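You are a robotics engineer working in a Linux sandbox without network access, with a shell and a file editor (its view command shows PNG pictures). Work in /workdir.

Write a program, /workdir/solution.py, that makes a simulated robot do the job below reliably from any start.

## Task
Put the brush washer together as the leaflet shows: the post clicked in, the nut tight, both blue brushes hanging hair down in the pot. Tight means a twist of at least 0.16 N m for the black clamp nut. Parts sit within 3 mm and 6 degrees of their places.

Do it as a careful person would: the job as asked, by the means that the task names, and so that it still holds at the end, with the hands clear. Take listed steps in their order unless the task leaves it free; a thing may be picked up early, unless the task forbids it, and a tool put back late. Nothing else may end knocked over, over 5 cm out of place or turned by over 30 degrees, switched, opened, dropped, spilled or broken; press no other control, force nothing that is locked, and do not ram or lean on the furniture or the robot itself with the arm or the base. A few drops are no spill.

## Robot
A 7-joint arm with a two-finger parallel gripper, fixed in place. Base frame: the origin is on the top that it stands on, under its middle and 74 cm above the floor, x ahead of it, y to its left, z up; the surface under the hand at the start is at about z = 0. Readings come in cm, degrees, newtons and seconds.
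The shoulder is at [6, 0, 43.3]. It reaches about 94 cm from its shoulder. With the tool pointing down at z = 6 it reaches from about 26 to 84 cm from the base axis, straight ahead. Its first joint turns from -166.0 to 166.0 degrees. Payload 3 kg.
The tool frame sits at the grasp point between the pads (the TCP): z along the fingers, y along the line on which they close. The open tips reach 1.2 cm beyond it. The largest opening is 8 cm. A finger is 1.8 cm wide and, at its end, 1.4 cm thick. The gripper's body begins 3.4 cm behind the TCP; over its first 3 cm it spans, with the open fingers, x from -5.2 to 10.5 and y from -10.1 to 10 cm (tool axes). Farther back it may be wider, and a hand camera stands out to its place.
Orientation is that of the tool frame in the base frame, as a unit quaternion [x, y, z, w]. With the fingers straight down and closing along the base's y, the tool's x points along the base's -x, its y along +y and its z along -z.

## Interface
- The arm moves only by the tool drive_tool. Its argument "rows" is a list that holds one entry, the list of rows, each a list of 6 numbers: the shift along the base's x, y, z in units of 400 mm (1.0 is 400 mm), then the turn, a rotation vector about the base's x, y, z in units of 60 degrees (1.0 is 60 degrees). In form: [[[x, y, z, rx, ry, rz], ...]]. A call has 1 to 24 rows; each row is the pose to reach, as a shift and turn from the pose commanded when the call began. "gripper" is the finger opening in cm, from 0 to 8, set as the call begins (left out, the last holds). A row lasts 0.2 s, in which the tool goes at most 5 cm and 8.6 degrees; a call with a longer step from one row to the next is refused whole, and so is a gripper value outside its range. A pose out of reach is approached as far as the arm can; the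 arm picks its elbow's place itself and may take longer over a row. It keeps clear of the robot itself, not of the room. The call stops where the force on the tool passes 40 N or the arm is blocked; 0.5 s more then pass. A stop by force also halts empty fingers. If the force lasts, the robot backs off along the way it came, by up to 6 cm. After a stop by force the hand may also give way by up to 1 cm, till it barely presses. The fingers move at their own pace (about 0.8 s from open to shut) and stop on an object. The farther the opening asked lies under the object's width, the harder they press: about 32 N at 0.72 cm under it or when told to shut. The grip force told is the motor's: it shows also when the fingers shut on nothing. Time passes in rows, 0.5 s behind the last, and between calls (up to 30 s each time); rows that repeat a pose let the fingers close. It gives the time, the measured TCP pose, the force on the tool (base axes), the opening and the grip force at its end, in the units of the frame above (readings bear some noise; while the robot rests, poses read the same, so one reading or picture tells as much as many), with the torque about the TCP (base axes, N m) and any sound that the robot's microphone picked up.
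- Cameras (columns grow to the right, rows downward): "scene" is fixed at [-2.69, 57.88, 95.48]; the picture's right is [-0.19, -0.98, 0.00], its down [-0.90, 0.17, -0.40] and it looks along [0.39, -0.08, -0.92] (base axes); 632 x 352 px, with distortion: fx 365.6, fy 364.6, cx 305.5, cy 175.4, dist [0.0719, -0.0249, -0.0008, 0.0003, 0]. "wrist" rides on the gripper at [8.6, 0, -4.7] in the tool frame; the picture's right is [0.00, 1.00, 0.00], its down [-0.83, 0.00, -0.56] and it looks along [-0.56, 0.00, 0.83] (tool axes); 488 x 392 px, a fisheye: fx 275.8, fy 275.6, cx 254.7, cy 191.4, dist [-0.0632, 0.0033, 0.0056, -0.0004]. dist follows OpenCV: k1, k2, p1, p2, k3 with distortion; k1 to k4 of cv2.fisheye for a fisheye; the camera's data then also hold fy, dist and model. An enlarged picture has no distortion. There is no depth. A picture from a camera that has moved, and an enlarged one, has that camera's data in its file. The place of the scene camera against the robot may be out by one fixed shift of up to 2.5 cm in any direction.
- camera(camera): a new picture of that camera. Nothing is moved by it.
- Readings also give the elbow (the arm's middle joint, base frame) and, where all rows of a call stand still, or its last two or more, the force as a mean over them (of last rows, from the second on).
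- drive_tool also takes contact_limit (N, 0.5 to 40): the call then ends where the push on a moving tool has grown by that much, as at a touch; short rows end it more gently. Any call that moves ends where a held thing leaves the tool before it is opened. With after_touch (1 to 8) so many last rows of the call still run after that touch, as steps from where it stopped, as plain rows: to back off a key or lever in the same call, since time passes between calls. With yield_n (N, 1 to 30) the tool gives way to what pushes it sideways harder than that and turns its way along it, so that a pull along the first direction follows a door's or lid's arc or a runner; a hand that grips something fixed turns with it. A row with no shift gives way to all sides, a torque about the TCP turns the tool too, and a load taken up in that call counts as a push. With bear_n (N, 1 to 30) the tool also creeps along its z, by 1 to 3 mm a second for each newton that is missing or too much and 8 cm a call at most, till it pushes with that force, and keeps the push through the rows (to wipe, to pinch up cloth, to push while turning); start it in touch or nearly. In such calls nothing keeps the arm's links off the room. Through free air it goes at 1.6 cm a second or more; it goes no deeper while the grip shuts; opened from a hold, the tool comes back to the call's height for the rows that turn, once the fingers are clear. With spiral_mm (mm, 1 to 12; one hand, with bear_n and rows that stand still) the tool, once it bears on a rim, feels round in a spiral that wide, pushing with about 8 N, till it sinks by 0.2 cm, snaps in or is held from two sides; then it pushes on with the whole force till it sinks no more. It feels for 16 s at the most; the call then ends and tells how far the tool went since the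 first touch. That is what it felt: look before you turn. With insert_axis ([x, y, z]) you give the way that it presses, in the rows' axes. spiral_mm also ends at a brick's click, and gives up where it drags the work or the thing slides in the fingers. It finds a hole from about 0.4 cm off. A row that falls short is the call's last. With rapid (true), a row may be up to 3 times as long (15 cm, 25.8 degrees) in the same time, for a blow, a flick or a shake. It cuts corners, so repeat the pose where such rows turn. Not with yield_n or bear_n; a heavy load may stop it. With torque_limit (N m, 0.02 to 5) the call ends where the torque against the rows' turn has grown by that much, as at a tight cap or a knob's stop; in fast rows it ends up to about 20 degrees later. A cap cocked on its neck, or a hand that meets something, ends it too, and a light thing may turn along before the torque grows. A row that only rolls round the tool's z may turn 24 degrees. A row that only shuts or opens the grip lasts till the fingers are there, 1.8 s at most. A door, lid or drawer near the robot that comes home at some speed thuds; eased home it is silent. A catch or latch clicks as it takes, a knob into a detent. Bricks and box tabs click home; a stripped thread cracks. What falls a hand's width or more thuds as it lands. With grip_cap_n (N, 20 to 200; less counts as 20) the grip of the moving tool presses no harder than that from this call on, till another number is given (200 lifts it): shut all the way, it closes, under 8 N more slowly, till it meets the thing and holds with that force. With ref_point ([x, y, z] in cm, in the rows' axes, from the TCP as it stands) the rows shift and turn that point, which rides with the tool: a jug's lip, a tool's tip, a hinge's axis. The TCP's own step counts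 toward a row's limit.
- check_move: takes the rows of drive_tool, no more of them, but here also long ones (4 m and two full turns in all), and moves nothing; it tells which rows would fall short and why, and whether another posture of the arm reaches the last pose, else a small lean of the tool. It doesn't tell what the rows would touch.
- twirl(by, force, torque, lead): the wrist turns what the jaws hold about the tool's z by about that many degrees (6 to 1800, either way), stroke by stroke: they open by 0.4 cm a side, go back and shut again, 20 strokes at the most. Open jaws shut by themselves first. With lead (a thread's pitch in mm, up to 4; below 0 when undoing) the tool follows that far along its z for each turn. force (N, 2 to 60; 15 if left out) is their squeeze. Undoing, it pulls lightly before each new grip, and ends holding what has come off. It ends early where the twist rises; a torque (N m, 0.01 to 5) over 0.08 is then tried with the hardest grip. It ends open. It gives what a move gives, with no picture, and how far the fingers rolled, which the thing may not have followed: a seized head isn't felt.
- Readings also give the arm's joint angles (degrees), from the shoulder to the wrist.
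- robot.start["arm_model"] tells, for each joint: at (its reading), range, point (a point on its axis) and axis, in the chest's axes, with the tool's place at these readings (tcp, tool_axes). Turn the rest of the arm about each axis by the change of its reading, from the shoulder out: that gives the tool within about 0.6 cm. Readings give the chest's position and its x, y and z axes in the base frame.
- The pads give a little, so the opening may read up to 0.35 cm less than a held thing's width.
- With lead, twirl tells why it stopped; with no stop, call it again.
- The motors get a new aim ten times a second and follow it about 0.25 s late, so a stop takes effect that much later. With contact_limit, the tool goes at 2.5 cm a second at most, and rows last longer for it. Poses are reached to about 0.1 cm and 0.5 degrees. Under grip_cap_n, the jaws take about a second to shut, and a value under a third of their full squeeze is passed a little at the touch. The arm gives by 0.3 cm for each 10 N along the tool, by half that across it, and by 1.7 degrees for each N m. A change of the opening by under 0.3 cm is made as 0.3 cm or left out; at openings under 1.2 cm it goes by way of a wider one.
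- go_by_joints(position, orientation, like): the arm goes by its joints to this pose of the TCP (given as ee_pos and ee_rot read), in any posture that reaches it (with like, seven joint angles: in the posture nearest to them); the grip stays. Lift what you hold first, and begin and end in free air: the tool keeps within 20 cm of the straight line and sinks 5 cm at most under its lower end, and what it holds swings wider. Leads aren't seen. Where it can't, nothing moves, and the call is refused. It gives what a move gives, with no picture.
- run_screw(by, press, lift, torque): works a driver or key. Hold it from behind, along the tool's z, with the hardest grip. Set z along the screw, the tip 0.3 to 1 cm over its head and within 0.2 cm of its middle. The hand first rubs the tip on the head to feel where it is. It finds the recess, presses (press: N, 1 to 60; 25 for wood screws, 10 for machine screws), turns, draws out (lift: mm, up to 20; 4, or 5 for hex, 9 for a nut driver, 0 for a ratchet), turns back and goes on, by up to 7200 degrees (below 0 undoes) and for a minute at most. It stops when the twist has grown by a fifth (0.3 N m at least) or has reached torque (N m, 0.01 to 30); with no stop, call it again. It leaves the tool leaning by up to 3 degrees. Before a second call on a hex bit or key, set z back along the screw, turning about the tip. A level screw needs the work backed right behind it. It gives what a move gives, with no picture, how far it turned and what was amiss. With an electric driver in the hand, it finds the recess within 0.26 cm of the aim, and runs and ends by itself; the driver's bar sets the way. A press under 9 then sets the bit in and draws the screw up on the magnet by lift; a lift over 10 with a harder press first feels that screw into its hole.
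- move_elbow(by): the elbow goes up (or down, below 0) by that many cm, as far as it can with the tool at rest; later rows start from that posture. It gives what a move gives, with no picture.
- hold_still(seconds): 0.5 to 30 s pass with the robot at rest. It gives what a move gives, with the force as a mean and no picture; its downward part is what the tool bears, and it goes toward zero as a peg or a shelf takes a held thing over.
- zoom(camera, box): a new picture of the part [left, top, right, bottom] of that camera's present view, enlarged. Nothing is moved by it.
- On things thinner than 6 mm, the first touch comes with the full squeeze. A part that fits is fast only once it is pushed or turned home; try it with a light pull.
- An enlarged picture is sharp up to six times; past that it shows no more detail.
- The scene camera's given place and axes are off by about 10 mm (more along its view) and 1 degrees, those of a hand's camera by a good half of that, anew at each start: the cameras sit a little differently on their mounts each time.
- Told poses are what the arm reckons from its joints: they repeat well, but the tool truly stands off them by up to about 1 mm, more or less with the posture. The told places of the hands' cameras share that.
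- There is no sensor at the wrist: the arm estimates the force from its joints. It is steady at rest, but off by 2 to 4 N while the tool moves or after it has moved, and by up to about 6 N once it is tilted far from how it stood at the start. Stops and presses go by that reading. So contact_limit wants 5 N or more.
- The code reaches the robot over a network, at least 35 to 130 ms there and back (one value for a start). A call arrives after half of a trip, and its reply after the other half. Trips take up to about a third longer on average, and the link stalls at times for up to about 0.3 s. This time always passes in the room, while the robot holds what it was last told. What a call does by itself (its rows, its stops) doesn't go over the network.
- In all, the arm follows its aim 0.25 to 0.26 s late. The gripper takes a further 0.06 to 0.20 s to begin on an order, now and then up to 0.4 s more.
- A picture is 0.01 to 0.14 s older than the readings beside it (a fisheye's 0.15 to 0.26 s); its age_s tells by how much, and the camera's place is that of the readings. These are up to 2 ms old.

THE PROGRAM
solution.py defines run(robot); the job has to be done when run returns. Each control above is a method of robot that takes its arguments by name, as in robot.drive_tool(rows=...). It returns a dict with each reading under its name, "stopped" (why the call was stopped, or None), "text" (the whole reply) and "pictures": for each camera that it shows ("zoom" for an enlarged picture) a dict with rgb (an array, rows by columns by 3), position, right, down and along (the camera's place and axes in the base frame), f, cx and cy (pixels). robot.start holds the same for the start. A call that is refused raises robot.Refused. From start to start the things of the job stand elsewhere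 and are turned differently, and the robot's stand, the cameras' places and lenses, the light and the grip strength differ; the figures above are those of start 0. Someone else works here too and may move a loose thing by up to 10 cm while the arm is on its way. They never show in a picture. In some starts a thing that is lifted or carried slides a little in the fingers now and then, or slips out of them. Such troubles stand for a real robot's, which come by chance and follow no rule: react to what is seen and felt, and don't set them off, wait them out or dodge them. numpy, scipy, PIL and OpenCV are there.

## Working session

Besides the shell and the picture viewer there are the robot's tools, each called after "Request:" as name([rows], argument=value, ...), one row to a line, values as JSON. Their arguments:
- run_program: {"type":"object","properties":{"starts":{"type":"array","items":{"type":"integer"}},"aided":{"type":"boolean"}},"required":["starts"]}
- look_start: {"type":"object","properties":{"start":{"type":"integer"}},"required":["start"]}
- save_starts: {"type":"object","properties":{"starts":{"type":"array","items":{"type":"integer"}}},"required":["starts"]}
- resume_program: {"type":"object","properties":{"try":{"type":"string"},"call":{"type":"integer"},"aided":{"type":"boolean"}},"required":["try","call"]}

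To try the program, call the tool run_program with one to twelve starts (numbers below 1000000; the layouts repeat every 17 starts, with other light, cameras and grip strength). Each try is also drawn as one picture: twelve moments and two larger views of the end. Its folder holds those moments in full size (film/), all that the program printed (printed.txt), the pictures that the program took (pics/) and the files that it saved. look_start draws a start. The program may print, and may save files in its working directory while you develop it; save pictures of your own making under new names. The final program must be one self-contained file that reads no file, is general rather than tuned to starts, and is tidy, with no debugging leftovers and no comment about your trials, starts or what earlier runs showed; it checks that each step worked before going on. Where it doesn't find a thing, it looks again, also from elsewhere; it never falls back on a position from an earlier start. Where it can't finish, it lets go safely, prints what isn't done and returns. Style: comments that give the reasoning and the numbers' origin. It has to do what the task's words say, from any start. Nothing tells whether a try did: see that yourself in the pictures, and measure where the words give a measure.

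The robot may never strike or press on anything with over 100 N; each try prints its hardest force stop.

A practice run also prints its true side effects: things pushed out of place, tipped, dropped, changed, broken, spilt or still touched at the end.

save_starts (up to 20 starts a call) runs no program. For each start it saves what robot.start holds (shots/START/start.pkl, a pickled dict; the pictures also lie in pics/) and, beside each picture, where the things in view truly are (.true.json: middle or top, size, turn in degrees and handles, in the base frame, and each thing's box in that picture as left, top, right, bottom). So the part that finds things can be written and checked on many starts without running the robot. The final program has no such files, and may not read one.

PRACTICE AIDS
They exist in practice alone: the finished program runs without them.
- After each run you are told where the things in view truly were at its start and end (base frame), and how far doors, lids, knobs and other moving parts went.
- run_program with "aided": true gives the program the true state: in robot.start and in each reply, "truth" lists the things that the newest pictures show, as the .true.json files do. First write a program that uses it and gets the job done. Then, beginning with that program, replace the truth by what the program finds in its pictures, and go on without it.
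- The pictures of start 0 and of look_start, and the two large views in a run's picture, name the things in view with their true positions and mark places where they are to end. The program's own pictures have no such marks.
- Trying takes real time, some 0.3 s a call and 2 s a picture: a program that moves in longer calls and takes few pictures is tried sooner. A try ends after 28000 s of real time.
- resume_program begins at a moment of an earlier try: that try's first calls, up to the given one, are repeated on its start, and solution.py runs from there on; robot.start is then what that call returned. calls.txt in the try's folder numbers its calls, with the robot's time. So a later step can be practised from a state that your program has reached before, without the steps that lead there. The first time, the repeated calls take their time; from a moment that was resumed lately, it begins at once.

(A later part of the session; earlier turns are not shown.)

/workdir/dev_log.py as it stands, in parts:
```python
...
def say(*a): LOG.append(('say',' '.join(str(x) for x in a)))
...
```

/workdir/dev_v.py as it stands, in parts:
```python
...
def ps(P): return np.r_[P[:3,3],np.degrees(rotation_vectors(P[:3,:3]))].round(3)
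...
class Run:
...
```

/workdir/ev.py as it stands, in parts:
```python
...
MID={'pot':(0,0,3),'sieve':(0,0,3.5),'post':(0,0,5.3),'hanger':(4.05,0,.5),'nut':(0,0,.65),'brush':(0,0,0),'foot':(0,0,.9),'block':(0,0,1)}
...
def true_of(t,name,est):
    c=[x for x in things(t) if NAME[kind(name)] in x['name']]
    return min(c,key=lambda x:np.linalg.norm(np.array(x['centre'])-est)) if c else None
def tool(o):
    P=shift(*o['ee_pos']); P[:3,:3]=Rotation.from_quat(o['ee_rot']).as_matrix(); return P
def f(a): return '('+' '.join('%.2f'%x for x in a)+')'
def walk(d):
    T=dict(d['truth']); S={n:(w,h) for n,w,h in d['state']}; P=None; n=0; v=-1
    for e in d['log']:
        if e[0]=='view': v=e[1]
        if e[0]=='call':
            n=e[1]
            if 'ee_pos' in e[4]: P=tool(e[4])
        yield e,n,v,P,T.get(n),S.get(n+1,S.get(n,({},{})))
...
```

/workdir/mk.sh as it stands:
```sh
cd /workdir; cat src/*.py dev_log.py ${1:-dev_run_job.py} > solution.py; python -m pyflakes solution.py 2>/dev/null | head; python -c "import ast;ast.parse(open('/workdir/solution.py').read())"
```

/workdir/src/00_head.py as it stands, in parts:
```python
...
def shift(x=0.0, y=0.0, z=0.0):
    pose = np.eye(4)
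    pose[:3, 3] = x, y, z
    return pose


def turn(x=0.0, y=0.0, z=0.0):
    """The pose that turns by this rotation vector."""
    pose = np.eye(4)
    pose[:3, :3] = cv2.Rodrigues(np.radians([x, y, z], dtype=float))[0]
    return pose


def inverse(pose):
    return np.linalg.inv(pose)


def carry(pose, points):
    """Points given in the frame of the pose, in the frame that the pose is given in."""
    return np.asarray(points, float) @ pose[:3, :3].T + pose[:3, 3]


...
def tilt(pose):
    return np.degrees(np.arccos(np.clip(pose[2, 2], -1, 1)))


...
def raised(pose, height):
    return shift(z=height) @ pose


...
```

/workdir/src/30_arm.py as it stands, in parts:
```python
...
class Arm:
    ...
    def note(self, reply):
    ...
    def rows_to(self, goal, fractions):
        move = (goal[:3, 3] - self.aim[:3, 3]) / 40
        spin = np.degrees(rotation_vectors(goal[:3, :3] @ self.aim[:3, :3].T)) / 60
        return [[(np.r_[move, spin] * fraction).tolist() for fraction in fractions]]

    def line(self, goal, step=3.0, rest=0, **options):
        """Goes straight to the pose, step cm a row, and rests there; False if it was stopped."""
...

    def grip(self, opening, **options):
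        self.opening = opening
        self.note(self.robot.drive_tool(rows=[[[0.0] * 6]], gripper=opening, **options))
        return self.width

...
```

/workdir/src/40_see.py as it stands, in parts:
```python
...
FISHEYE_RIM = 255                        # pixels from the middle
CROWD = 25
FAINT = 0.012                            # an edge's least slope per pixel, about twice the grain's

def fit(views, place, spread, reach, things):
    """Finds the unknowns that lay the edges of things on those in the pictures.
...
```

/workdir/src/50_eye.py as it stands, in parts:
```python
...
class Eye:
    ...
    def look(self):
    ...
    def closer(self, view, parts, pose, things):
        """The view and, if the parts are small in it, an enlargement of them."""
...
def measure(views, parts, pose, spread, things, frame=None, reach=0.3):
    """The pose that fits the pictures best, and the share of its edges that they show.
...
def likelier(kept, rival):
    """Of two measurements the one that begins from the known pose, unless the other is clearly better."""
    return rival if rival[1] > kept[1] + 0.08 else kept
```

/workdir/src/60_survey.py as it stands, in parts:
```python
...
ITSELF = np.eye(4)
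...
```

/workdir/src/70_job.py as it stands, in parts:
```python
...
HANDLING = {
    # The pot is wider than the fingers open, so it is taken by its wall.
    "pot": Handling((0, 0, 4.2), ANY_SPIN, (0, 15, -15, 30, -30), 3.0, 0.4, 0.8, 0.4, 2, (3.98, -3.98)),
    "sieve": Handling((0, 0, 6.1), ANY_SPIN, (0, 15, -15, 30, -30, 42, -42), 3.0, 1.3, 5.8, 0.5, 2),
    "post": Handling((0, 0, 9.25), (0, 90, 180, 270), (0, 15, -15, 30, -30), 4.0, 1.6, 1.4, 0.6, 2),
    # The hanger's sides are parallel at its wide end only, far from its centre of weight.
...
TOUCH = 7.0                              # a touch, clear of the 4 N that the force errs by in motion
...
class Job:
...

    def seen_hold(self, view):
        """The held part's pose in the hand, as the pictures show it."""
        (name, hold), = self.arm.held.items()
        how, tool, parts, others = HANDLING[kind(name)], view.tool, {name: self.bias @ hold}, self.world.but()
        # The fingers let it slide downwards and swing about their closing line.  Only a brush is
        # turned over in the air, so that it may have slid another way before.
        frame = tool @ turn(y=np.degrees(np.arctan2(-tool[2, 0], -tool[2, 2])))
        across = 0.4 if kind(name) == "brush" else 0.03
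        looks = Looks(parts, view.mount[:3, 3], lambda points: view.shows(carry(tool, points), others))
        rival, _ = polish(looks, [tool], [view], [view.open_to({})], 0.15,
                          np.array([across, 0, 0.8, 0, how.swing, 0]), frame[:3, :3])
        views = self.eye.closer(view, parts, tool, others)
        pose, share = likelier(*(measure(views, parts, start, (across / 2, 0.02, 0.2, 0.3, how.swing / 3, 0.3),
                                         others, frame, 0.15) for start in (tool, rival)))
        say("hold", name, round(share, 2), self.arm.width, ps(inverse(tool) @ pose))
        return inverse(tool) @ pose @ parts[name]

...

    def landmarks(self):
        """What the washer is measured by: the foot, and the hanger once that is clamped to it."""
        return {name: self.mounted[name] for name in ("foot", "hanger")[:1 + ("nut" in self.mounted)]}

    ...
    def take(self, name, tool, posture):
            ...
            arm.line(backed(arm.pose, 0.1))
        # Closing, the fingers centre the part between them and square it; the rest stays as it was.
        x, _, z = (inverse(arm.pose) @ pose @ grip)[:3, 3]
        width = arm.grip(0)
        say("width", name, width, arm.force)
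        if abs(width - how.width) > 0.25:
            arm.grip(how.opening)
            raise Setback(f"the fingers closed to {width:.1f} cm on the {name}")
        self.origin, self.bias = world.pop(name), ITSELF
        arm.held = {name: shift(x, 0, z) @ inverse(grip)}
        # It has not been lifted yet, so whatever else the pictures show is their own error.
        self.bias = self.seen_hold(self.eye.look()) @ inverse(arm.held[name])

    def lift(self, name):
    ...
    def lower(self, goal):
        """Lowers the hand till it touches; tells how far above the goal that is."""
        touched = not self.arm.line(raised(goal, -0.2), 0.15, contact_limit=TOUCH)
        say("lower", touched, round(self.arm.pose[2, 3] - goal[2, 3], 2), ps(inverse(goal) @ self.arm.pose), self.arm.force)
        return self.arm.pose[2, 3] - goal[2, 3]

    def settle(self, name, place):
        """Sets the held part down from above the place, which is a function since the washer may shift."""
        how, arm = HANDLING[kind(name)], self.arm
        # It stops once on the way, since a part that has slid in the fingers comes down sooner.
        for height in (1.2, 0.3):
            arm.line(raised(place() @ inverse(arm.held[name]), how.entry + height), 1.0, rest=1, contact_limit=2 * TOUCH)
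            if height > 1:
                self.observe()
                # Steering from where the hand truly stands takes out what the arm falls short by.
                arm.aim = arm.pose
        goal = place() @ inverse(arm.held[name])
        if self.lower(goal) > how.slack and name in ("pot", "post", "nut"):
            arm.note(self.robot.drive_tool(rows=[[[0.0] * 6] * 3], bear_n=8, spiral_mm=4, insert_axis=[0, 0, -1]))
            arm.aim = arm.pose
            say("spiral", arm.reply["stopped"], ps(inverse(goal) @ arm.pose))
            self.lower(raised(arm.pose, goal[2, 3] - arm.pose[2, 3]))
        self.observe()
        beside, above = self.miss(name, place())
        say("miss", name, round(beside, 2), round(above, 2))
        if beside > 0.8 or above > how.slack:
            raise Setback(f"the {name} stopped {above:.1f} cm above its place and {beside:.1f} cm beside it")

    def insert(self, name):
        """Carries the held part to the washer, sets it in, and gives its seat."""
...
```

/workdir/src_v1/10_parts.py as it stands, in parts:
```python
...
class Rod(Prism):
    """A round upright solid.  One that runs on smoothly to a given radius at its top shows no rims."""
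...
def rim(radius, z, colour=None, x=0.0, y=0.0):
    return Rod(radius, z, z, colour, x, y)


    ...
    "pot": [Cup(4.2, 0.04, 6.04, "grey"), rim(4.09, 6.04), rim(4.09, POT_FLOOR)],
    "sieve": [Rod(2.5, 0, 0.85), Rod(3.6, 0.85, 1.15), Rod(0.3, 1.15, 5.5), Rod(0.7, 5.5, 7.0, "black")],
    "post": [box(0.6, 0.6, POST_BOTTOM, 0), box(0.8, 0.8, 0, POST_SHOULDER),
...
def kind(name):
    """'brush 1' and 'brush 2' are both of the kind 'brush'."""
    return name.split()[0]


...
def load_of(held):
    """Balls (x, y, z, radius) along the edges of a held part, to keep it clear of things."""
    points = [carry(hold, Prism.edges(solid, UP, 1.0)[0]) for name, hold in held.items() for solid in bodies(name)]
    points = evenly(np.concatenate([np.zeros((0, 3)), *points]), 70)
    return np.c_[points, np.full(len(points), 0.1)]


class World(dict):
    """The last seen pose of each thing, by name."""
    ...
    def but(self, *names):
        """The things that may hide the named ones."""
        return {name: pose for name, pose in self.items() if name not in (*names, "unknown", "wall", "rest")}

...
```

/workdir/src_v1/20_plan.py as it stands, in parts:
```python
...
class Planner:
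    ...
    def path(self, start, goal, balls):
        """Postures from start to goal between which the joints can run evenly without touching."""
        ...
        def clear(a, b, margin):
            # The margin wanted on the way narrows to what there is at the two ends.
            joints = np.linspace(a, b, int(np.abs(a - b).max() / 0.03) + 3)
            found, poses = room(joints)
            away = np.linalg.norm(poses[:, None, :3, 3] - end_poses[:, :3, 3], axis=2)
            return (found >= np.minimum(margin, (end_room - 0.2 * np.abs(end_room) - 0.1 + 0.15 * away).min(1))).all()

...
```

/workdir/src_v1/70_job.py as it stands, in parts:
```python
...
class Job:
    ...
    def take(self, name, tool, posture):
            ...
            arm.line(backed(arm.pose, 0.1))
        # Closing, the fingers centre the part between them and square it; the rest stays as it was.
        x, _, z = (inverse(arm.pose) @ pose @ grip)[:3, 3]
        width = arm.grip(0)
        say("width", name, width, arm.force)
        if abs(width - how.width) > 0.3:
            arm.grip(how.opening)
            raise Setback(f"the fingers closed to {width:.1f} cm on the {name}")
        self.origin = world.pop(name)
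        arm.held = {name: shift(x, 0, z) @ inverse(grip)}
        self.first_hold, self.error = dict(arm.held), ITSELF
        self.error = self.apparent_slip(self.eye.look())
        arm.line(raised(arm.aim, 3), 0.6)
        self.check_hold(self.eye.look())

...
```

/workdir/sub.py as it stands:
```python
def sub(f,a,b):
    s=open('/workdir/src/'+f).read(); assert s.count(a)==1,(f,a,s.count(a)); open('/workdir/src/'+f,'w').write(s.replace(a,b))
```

View /workdir/tmp/a.png

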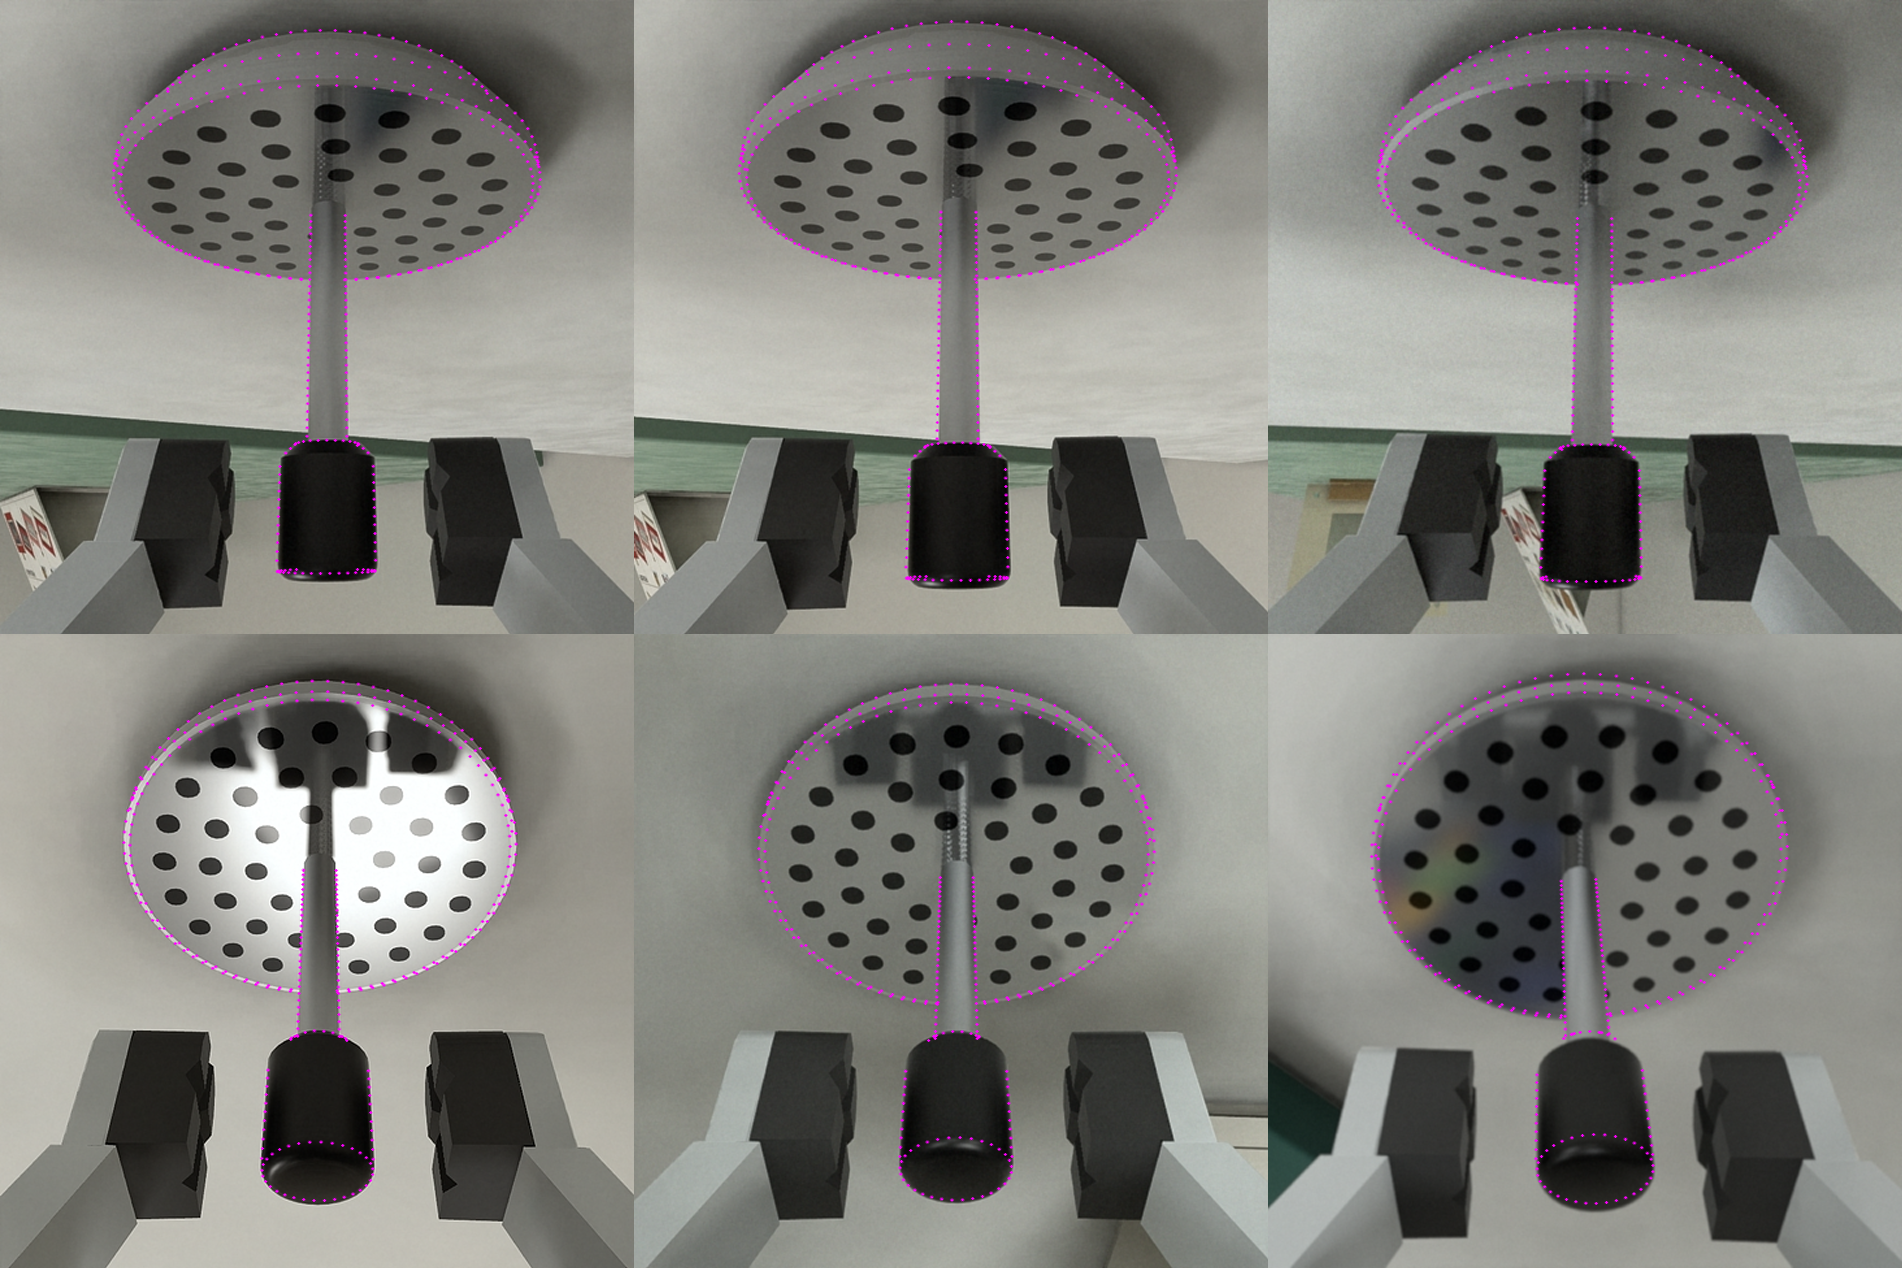

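```bash
cd /workdir && cat sub.py && python - <<'E'
from sub import sub
sub('src/10_parts.py','''"sieve": [Rod(2.5, 0, 0.85), Rod(3.6, 0.85, 1.15), Rod(0.3, 1.15, 5.5), Rod(0.7, 5.5, 7.0, "black")],''',
'''"sieve": [Rod(3.05, 0.1, 1.0), Rod(3.6, 1.0, 1.35), rim(3.48, 1.4), Rod(0.3, 1.4, 5.37, to=0.3), rim(0.47, 5.37),
              Rod(0.47, 5.37, 5.57, to=0.7), Rod(0.7, 5.57, 7.05, to=0.7), rim(0.64, 7.13, "black")],''')
s=open('src/70_job.py').read()
a=s.index('    def seen_hold'); b=s.index('    def landmarks')
s=s[:a]+'''    def hold_in(self, view):
        """The held part as it should show, in the tool frame, and the sharpest picture of it."""
        parts = {name: self.bias @ hold for name, hold in self.arm.held.items()}
        return parts, self.eye.closer(view, parts, view.tool, self.world.but())[-1:]

    def learn_bias(self, view):
        """Before the gripped part is lifted, whatever else the picture shows of it is the picture's error."""
        self.bias = ITSELF
        parts, views = self.hold_in(view)
        pose, share = measure(views, parts, view.tool, (0.1, 0.1, 0.1, 0.5, 0.7, 0.7), self.world.but(), view.tool, 0.2)
        self.bias = inverse(view.tool) @ pose
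        say("bias", round(share, 2), ps(self.bias))

    def check_hold(self, view):
        """Corrects the held part's pose if it has moved in the fingers by more than the pictures err."""
        (name, hold), = self.arm.held.items()
        (parts, views), tool, swing = self.hold_in(view), view.tool, HANDLING[kind(name)].swing
        # The fingers let it slide downwards and swing about their closing line.  Only a brush is
        # turned over in the air, so that it may have slid another way before.
        frame = tool @ turn(y=np.degrees(np.arctan2(-tool[2, 0], -tool[2, 2])))
        sideways = (0, -0.35, 0.35) if kind(name) == "brush" else (0,)
        swings = np.arange(-(swing // 4), swing // 4 + 1) * 4

        def fitted(across, down, angle):
            start = frame @ shift(across, 0, down) @ turn(y=angle) @ inverse(frame) @ tool
            return measure(views, parts, start, (0.02 + 0.4 * max(sideways), 0.03, 0.2, 0.4, swing / 3, 0.4),
                           self.world.but(), frame, 0.2)

        pose, share = kept = fitted(0, 0, 0)
        if share < 0.8:
            rivals = [fitted(across, down, angle) for across in sideways for down in (0, 0.35, 0.7, 1.05) for angle in swings]
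            pose, share = likelier(kept, max(rivals, key=lambda rival: rival[1]))
        seen = inverse(self.bias) @ inverse(tool) @ pose @ parts[name]
        say("hold", name, round(kept[1], 2), round(share, 2), self.arm.width, ps(seen @ inverse(hold)))
        points = load_of({name: ITSELF})[:, :3]
        if np.linalg.norm(carry(seen, points) - carry(hold, points), axis=1).max() > 0.15:
            say("slip", name, ps(seen @ inverse(hold)))
            self.arm.held[name] = seen

'''+s[b:]
open('src/70_job.py','w').write(s)
sub('src/70_job.py','''        self.origin, self.bias = world.pop(name), ITSELF
        arm.held = {name: shift(x, 0, z) @ inverse(grip)}
        # It has not been lifted yet, so whatever else the pictures show is their own error.
        self.bias = self.seen_hold(self.eye.look()) @ inverse(arm.held[name])
''','''        self.origin = world.pop(name)
        arm.held = {name: shift(x, 0, z) @ inverse(grip)}
        self.learn_bias(self.eye.look())
''')
sub('src/30_arm.py','''    def grip(self, opening''','''    def wobble(self, goal, radius):
        """Goes to the pose in three level circles round the straight way, as one feels for a tight fit."""
        steps = np.arange(1, 25)
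        rows = np.array(self.rows_to(goal, steps / 24))
        rows[0, :-1, :2] += radius / 40 * np.c_[np.cos(steps * np.pi / 4), np.sin(steps * np.pi / 4)][:-1]
        stopped = self.note(self.robot.drive_tool(rows=rows.tolist(), contact_limit=15))["stopped"]
        self.aim = self.pose if stopped else goal

    def grip(self, opening''')
sub('src/70_job.py','''        if self.lower(goal) > how.slack and''','''        # The hanger swings up in the fingers before a touch is felt, so its square hole has to catch by itself.
        if name == "hanger" and arm.line(raised(goal, 1.1), 0.15, contact_limit=TOUCH):
            arm.wobble(raised(goal, 0.35), 0.17)
            say("wobble", arm.reply["stopped"], arm.force)
        if self.lower(goal) > how.slack and''')
sub('src/40_see.py','CROWD = 25\n','CROWD = 25                               # edge points of one direction that count in full\n')
E
cat > tmp/t18.py <<'E'
# offline replay of the src estimator over logged 'hold' moments
import sys; sys.path.insert(0,'.')
from ev import *
import time, dev_v, types
OUT=[]
dev_v.say=lambda *a: OUT.append(' '.join(str(x) for x in a))
for r in sorted(glob.glob('runs/'+sys.argv[1])):
    R=Run(r.split('/')[1]); d=R.__dict__; print('#',r); first=False
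    J=Job.__new__(Job); J.arm=types.SimpleNamespace(held={},width=0); J.eye=types.SimpleNamespace()
    for e,n,v,P,t,(w,h) in walk(d):
        if e[0]=='measure': m=e
        if e[0]=='say' and e[1].startswith('width'): first=True
        if e[0]=='say' and e[1].startswith('hold') and any(k in e[1] for k in sys.argv[2:]):
            name=list(m[2])[0]; views=[R.V[i] for i in m[1]]; J.eye.closer=lambda *a: views; J.world=World(); J.world.update(w); J.world.pop(name,None); OUT.clear()
            if first: J.arm.held={name:m[2][name]}; J.learn_bias(views[0])
            else: J.check_hold(views[0])
            first=False; seen=J.arm.held[name]
            est=carry(P@seen,MID[kind(name)]); x=true_of(t,name,est)
            print(n,OUT[0].replace(' ','').replace(',',' ')[:70],'ADOPT'*(len(OUT)>1),'err',x and f((P[:3,:3].T@(est-x['centre']))),'t %.1f'%tilt(P@seen),x and x['tilt'])
E
python tmp/t18.py '016_*' sieve
```

```text
def sub(f,a,b):
    s=open('/workdir/src/'+f).read(); assert s.count(a)==1,(f,a,s.count(a)); open('/workdir/src/'+f,'w').write(s.replace(a,b))
# runs/016_start16Traceback (most recent call last):
  File "<stdin>", line 2, in <module>
  File "/workdir/sub.py", line 2, in sub
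    s=open('/workdir/src/'+f).read(); assert s.count(a)==1,(f,a,s.count(a)); open('/workdir/src/'+f,'w').write(s.replace(a,b))
      ~~~~^^^^^^^^^^^^^^^^^^^
FileNotFoundError: [Errno 2] No such file or directory: '/workdir/src/src/10_parts.py'
Traceback (most recent call last):
  File "/workdir/tmp/t18.py", line 15, in <module>
    if first: J.arm.held={name:m[2][name]}; J.learn_bias(views[0])
                                            ^^^^^^^^^^^^
AttributeError: 'Job' object has no attribute 'learn_bias'
```

```bash
cd /workdir && python - <<'E'
from sub import sub
sub('10_parts.py','''"sieve": [Rod(2.5, 0, 0.85), Rod(3.6, 0.85, 1.15), Rod(0.3, 1.15, 5.5), Rod(0.7, 5.5, 7.0, "black")],''',
'''"sieve": [Rod(3.05, 0.1, 1.0), Rod(3.6, 1.0, 1.35), rim(3.48, 1.4), Rod(0.3, 1.4, 5.37, to=0.3), rim(0.47, 5.37),
              Rod(0.47, 5.37, 5.57, to=0.7), Rod(0.7, 5.57, 7.05, to=0.7), rim(0.64, 7.13, "black")],''')
s=open('src/70_job.py').read()
a=s.index('    def seen_hold'); b=s.index('    def landmarks')
s=s[:a]+'''    def hold_in(self, view):
        """The held part as it should show, in the tool frame, and the sharpest picture of it."""
        parts = {name: self.bias @ hold for name, hold in self.arm.held.items()}
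        return parts, self.eye.closer(view, parts, view.tool, self.world.but())[-1:]

    def learn_bias(self, view):
        """Before the gripped part is lifted, whatever else the picture shows of it is the picture's error."""
        self.bias = ITSELF
        parts, views = self.hold_in(view)
        pose, share = measure(views, parts, view.tool, (0.1, 0.1, 0.1, 0.5, 0.7, 0.7), self.world.but(), view.tool, 0.2)
        self.bias = inverse(view.tool) @ pose
        say("bias", round(share, 2), ps(self.bias))

    def check_hold(self, view):
        """Corrects the held part's pose if it has moved in the fingers by more than the pictures err."""
        (name, hold), = self.arm.held.items()
        (parts, views), tool, swing = self.hold_in(view), view.tool, HANDLING[kind(name)].swing
        # The fingers let it slide downwards and swing about their closing line.  Only a brush is
        # turned over in the air, so that it may have slid another way before.
        frame = tool @ turn(y=np.degrees(np.arctan2(-tool[2, 0], -tool[2, 2])))
        sideways = (0, -0.35, 0.35) if kind(name) == "brush" else (0,)
        swings = np.arange(-(swing // 4), swing // 4 + 1) * 4

        def fitted(across, down, angle):
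            start = frame @ shift(across, 0, down) @ turn(y=angle) @ inverse(frame) @ tool
            return measure(views, parts, start, (0.02 + 0.4 * max(sideways), 0.03, 0.2, 0.4, swing / 3, 0.4),
                           self.world.but(), frame, 0.2)

        pose, share = kept = fitted(0, 0, 0)
        if share < 0.8:
            rivals = [fitted(across, down, angle) for across in sideways for down in (0, 0.35, 0.7, 1.05) for angle in swings]
            pose, share = likelier(kept, max(rivals, key=lambda rival: rival[1]))
        seen = inverse(self.bias) @ inverse(tool) @ pose @ parts[name]
        say("hold", name, round(kept[1], 2), round(share, 2), self.arm.width, ps(seen @ inverse(hold)))
        points = load_of({name: ITSELF})[:, :3]
        if np.linalg.norm(carry(seen, points) - carry(hold, points), axis=1).max() > 0.15:
            say("slip", name, ps(seen @ inverse(hold)))
            self.arm.held[name] = seen

'''+s[b:]
open('src/70_job.py','w').write(s)
sub('70_job.py','''        self.origin, self.bias = world.pop(name), ITSELF
        arm.held = {name: shift(x, 0, z) @ inverse(grip)}
        # It has not been lifted yet, so whatever else the pictures show is their own error.
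        self.bias = self.seen_hold(self.eye.look()) @ inverse(arm.held[name])
''','''        self.origin = world.pop(name)
        arm.held = {name: shift(x, 0, z) @ inverse(grip)}
        self.learn_bias(self.eye.look())
''')
sub('30_arm.py','''    def grip(self, opening''','''    def wobble(self, goal, radius):
        """Goes to the pose in three level circles round the straight way, as one feels for a tight fit."""
        steps = np.arange(1, 25)
        rows = np.array(self.rows_to(goal, steps / 24))
        rows[0, :-1, :2] += radius / 40 * np.c_[np.cos(steps * np.pi / 4), np.sin(steps * np.pi / 4)][:-1]
        stopped = self.note(self.robot.drive_tool(rows=rows.tolist(), contact_limit=15))["stopped"]
        self.aim = self.pose if stopped else goal

    def grip(self, opening''')
sub('70_job.py','''        if self.lower(goal) > how.slack and''','''        # The hanger swings up in the fingers before a touch is felt, so its square hole has to catch by itself.
        if name == "hanger" and arm.line(raised(goal, 1.1), 0.15, contact_limit=TOUCH):
            arm.wobble(raised(goal, 0.35), 0.17)
            say("wobble", arm.reply["stopped"], arm.force)
        if self.lower(goal) > how.slack and''')
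sub('40_see.py','CROWD = 25\n','CROWD = 25                               # edge points of one direction that count in full\n')
E
python tmp/t18.py '016_*' sieve
```

```text
# runs/016_start16
115 bias0.76[0.0560.022-0.0290.1880.394-0.213]  err (-0.06 0.02 0.00) t 0.4 0
145 bias0.52[0.0410.033-0.0990.0820.799-0.093]  err (-0.22 0.02 0.21) t 0.4 0
149 holdsieve0.480.480[-0.001-0.006-0.0240.0180.282-0.017]  err (-0.16 0.02 0.22) t 0.4 0
154 holdsieve0.540.540[-0.007-0.007-0.0190.0170.29-0.015]  err (-0.19 -0.05 0.26) t 0.2 0
159 holdsieve0.580.580[-0.01-0.009-0.0270.030.377-0.024]  err (-0.16 0.00 0.20) t 0.2 0
166 holdsieve0.650.650[-0.023-0.017-0.0310.052-0.176-0.037]  err (-0.21 0.00 0.23) t 0.1 0
# runs/016_start2
95 bias0.47[-0.055-0.028-0.058-0.1291.2430.147]  err (-0.25 -0.03 0.34) t 0.2 0
99 holdsieve0.520.520[-0.0160.002-0.0280.0370.503-0.02]  err (-0.24 0.04 0.37) t 0.2 0
105 holdsieve0.450.450[-0.02-0.001-0.0180.0020.335-0.002]  err (-0.23 0.02 0.40) t 0.3 0
110 holdsieve0.470.470[-0.0180.007-0.0260.1280.441-0.074]  err (-0.25 -0.06 0.37) t 0.3 0
114 holdsieve0.510.510[-0.020.002-0.0280.0110.533-0.006]  err (-0.20 0.02 0.34) t 0.3 0
120 holdsieve0.690.690[-0.0.026-0.013-0.0310.20.017]  err (-0.26 0.00 0.35) t 0.3 0
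# runs/016_start29
94 bias0.82[-0.0120.0150.065-0.1510.110.001]  err (-0.00 0.02 -0.10) t 0.1 0
98 holdsieve0.890.890[0.009-0.0020.0160.015-0.198-0.002]  err (0.01 0.03 -0.04) t 0.1 0
104 holdsieve0.870.870[0.020.0070.0120.123-0.208-0.002]  err (-0.02 -0.02 -0.06) t 0.2 0
109 holdsieve0.870.870[0.020.0050.0110.118-0.2-0.002]  err (-0.02 -0.02 -0.13) t 0.0 0
116 holdsieve0.810.810[-0.0060.0010.0160.135-0.1730.001]  err (0.04 0.04 -0.07) t 0.0 0
# runs/016_start3
91 bias0.8[0.010.0410.094-0.1950.3520.]  err (-0.06 0.01 0.01) t 0.6 0
95 holdsieve0.770.770[-0.0040.0070.0150.146-0.1350.001]  err (-0.09 -0.05 0.02) t 0.6 0
100 holdsieve0.790.790[0.0030.004-0.0020.156-0.026-0.001]  err (-0.09 -0.07 0.02) t 0.3 0
105 holdsieve0.780.780[0.0040.003-0.0030.165-0.023-0.001]  err (-0.07 0.02 -0.02) t 0.3 0
112 holdsieve0.790.790[-0.0040.004-0.0030.173-0.210.]  err (-0.08 -0.04 -0.01) t 0.3 1
# runs/016_start6
# runs/016_start7
95 bias0.38[-0.021-0.0090.0610.1240.1760.001]  err (-0.29 0.07 -0.03) t 0.2 0
99 holdsieve0.350.350[0.029-0.0130.0.0430.1050.]  err (-0.24 0.12 -0.07) t 0.3 0
104 holdsieve0.460.460[0.0160.0050.014-0.298-0.0130.002]  err (-0.26 0.09 -0.01) t 0.1 0
109 holdsieve0.50.50[0.0040.0180.019-0.040.3110.002]  err (-0.30 0.05 -0.02) t 0.1 0
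116 holdsieve0.690.690[0.01-0.035-0.0110.04-0.274-0.002]  err (-0.28 0.09 -0.04) t 0.1 0
```

```bash
cd /workdir && sh mk.sh
```

```text
(no output)
```

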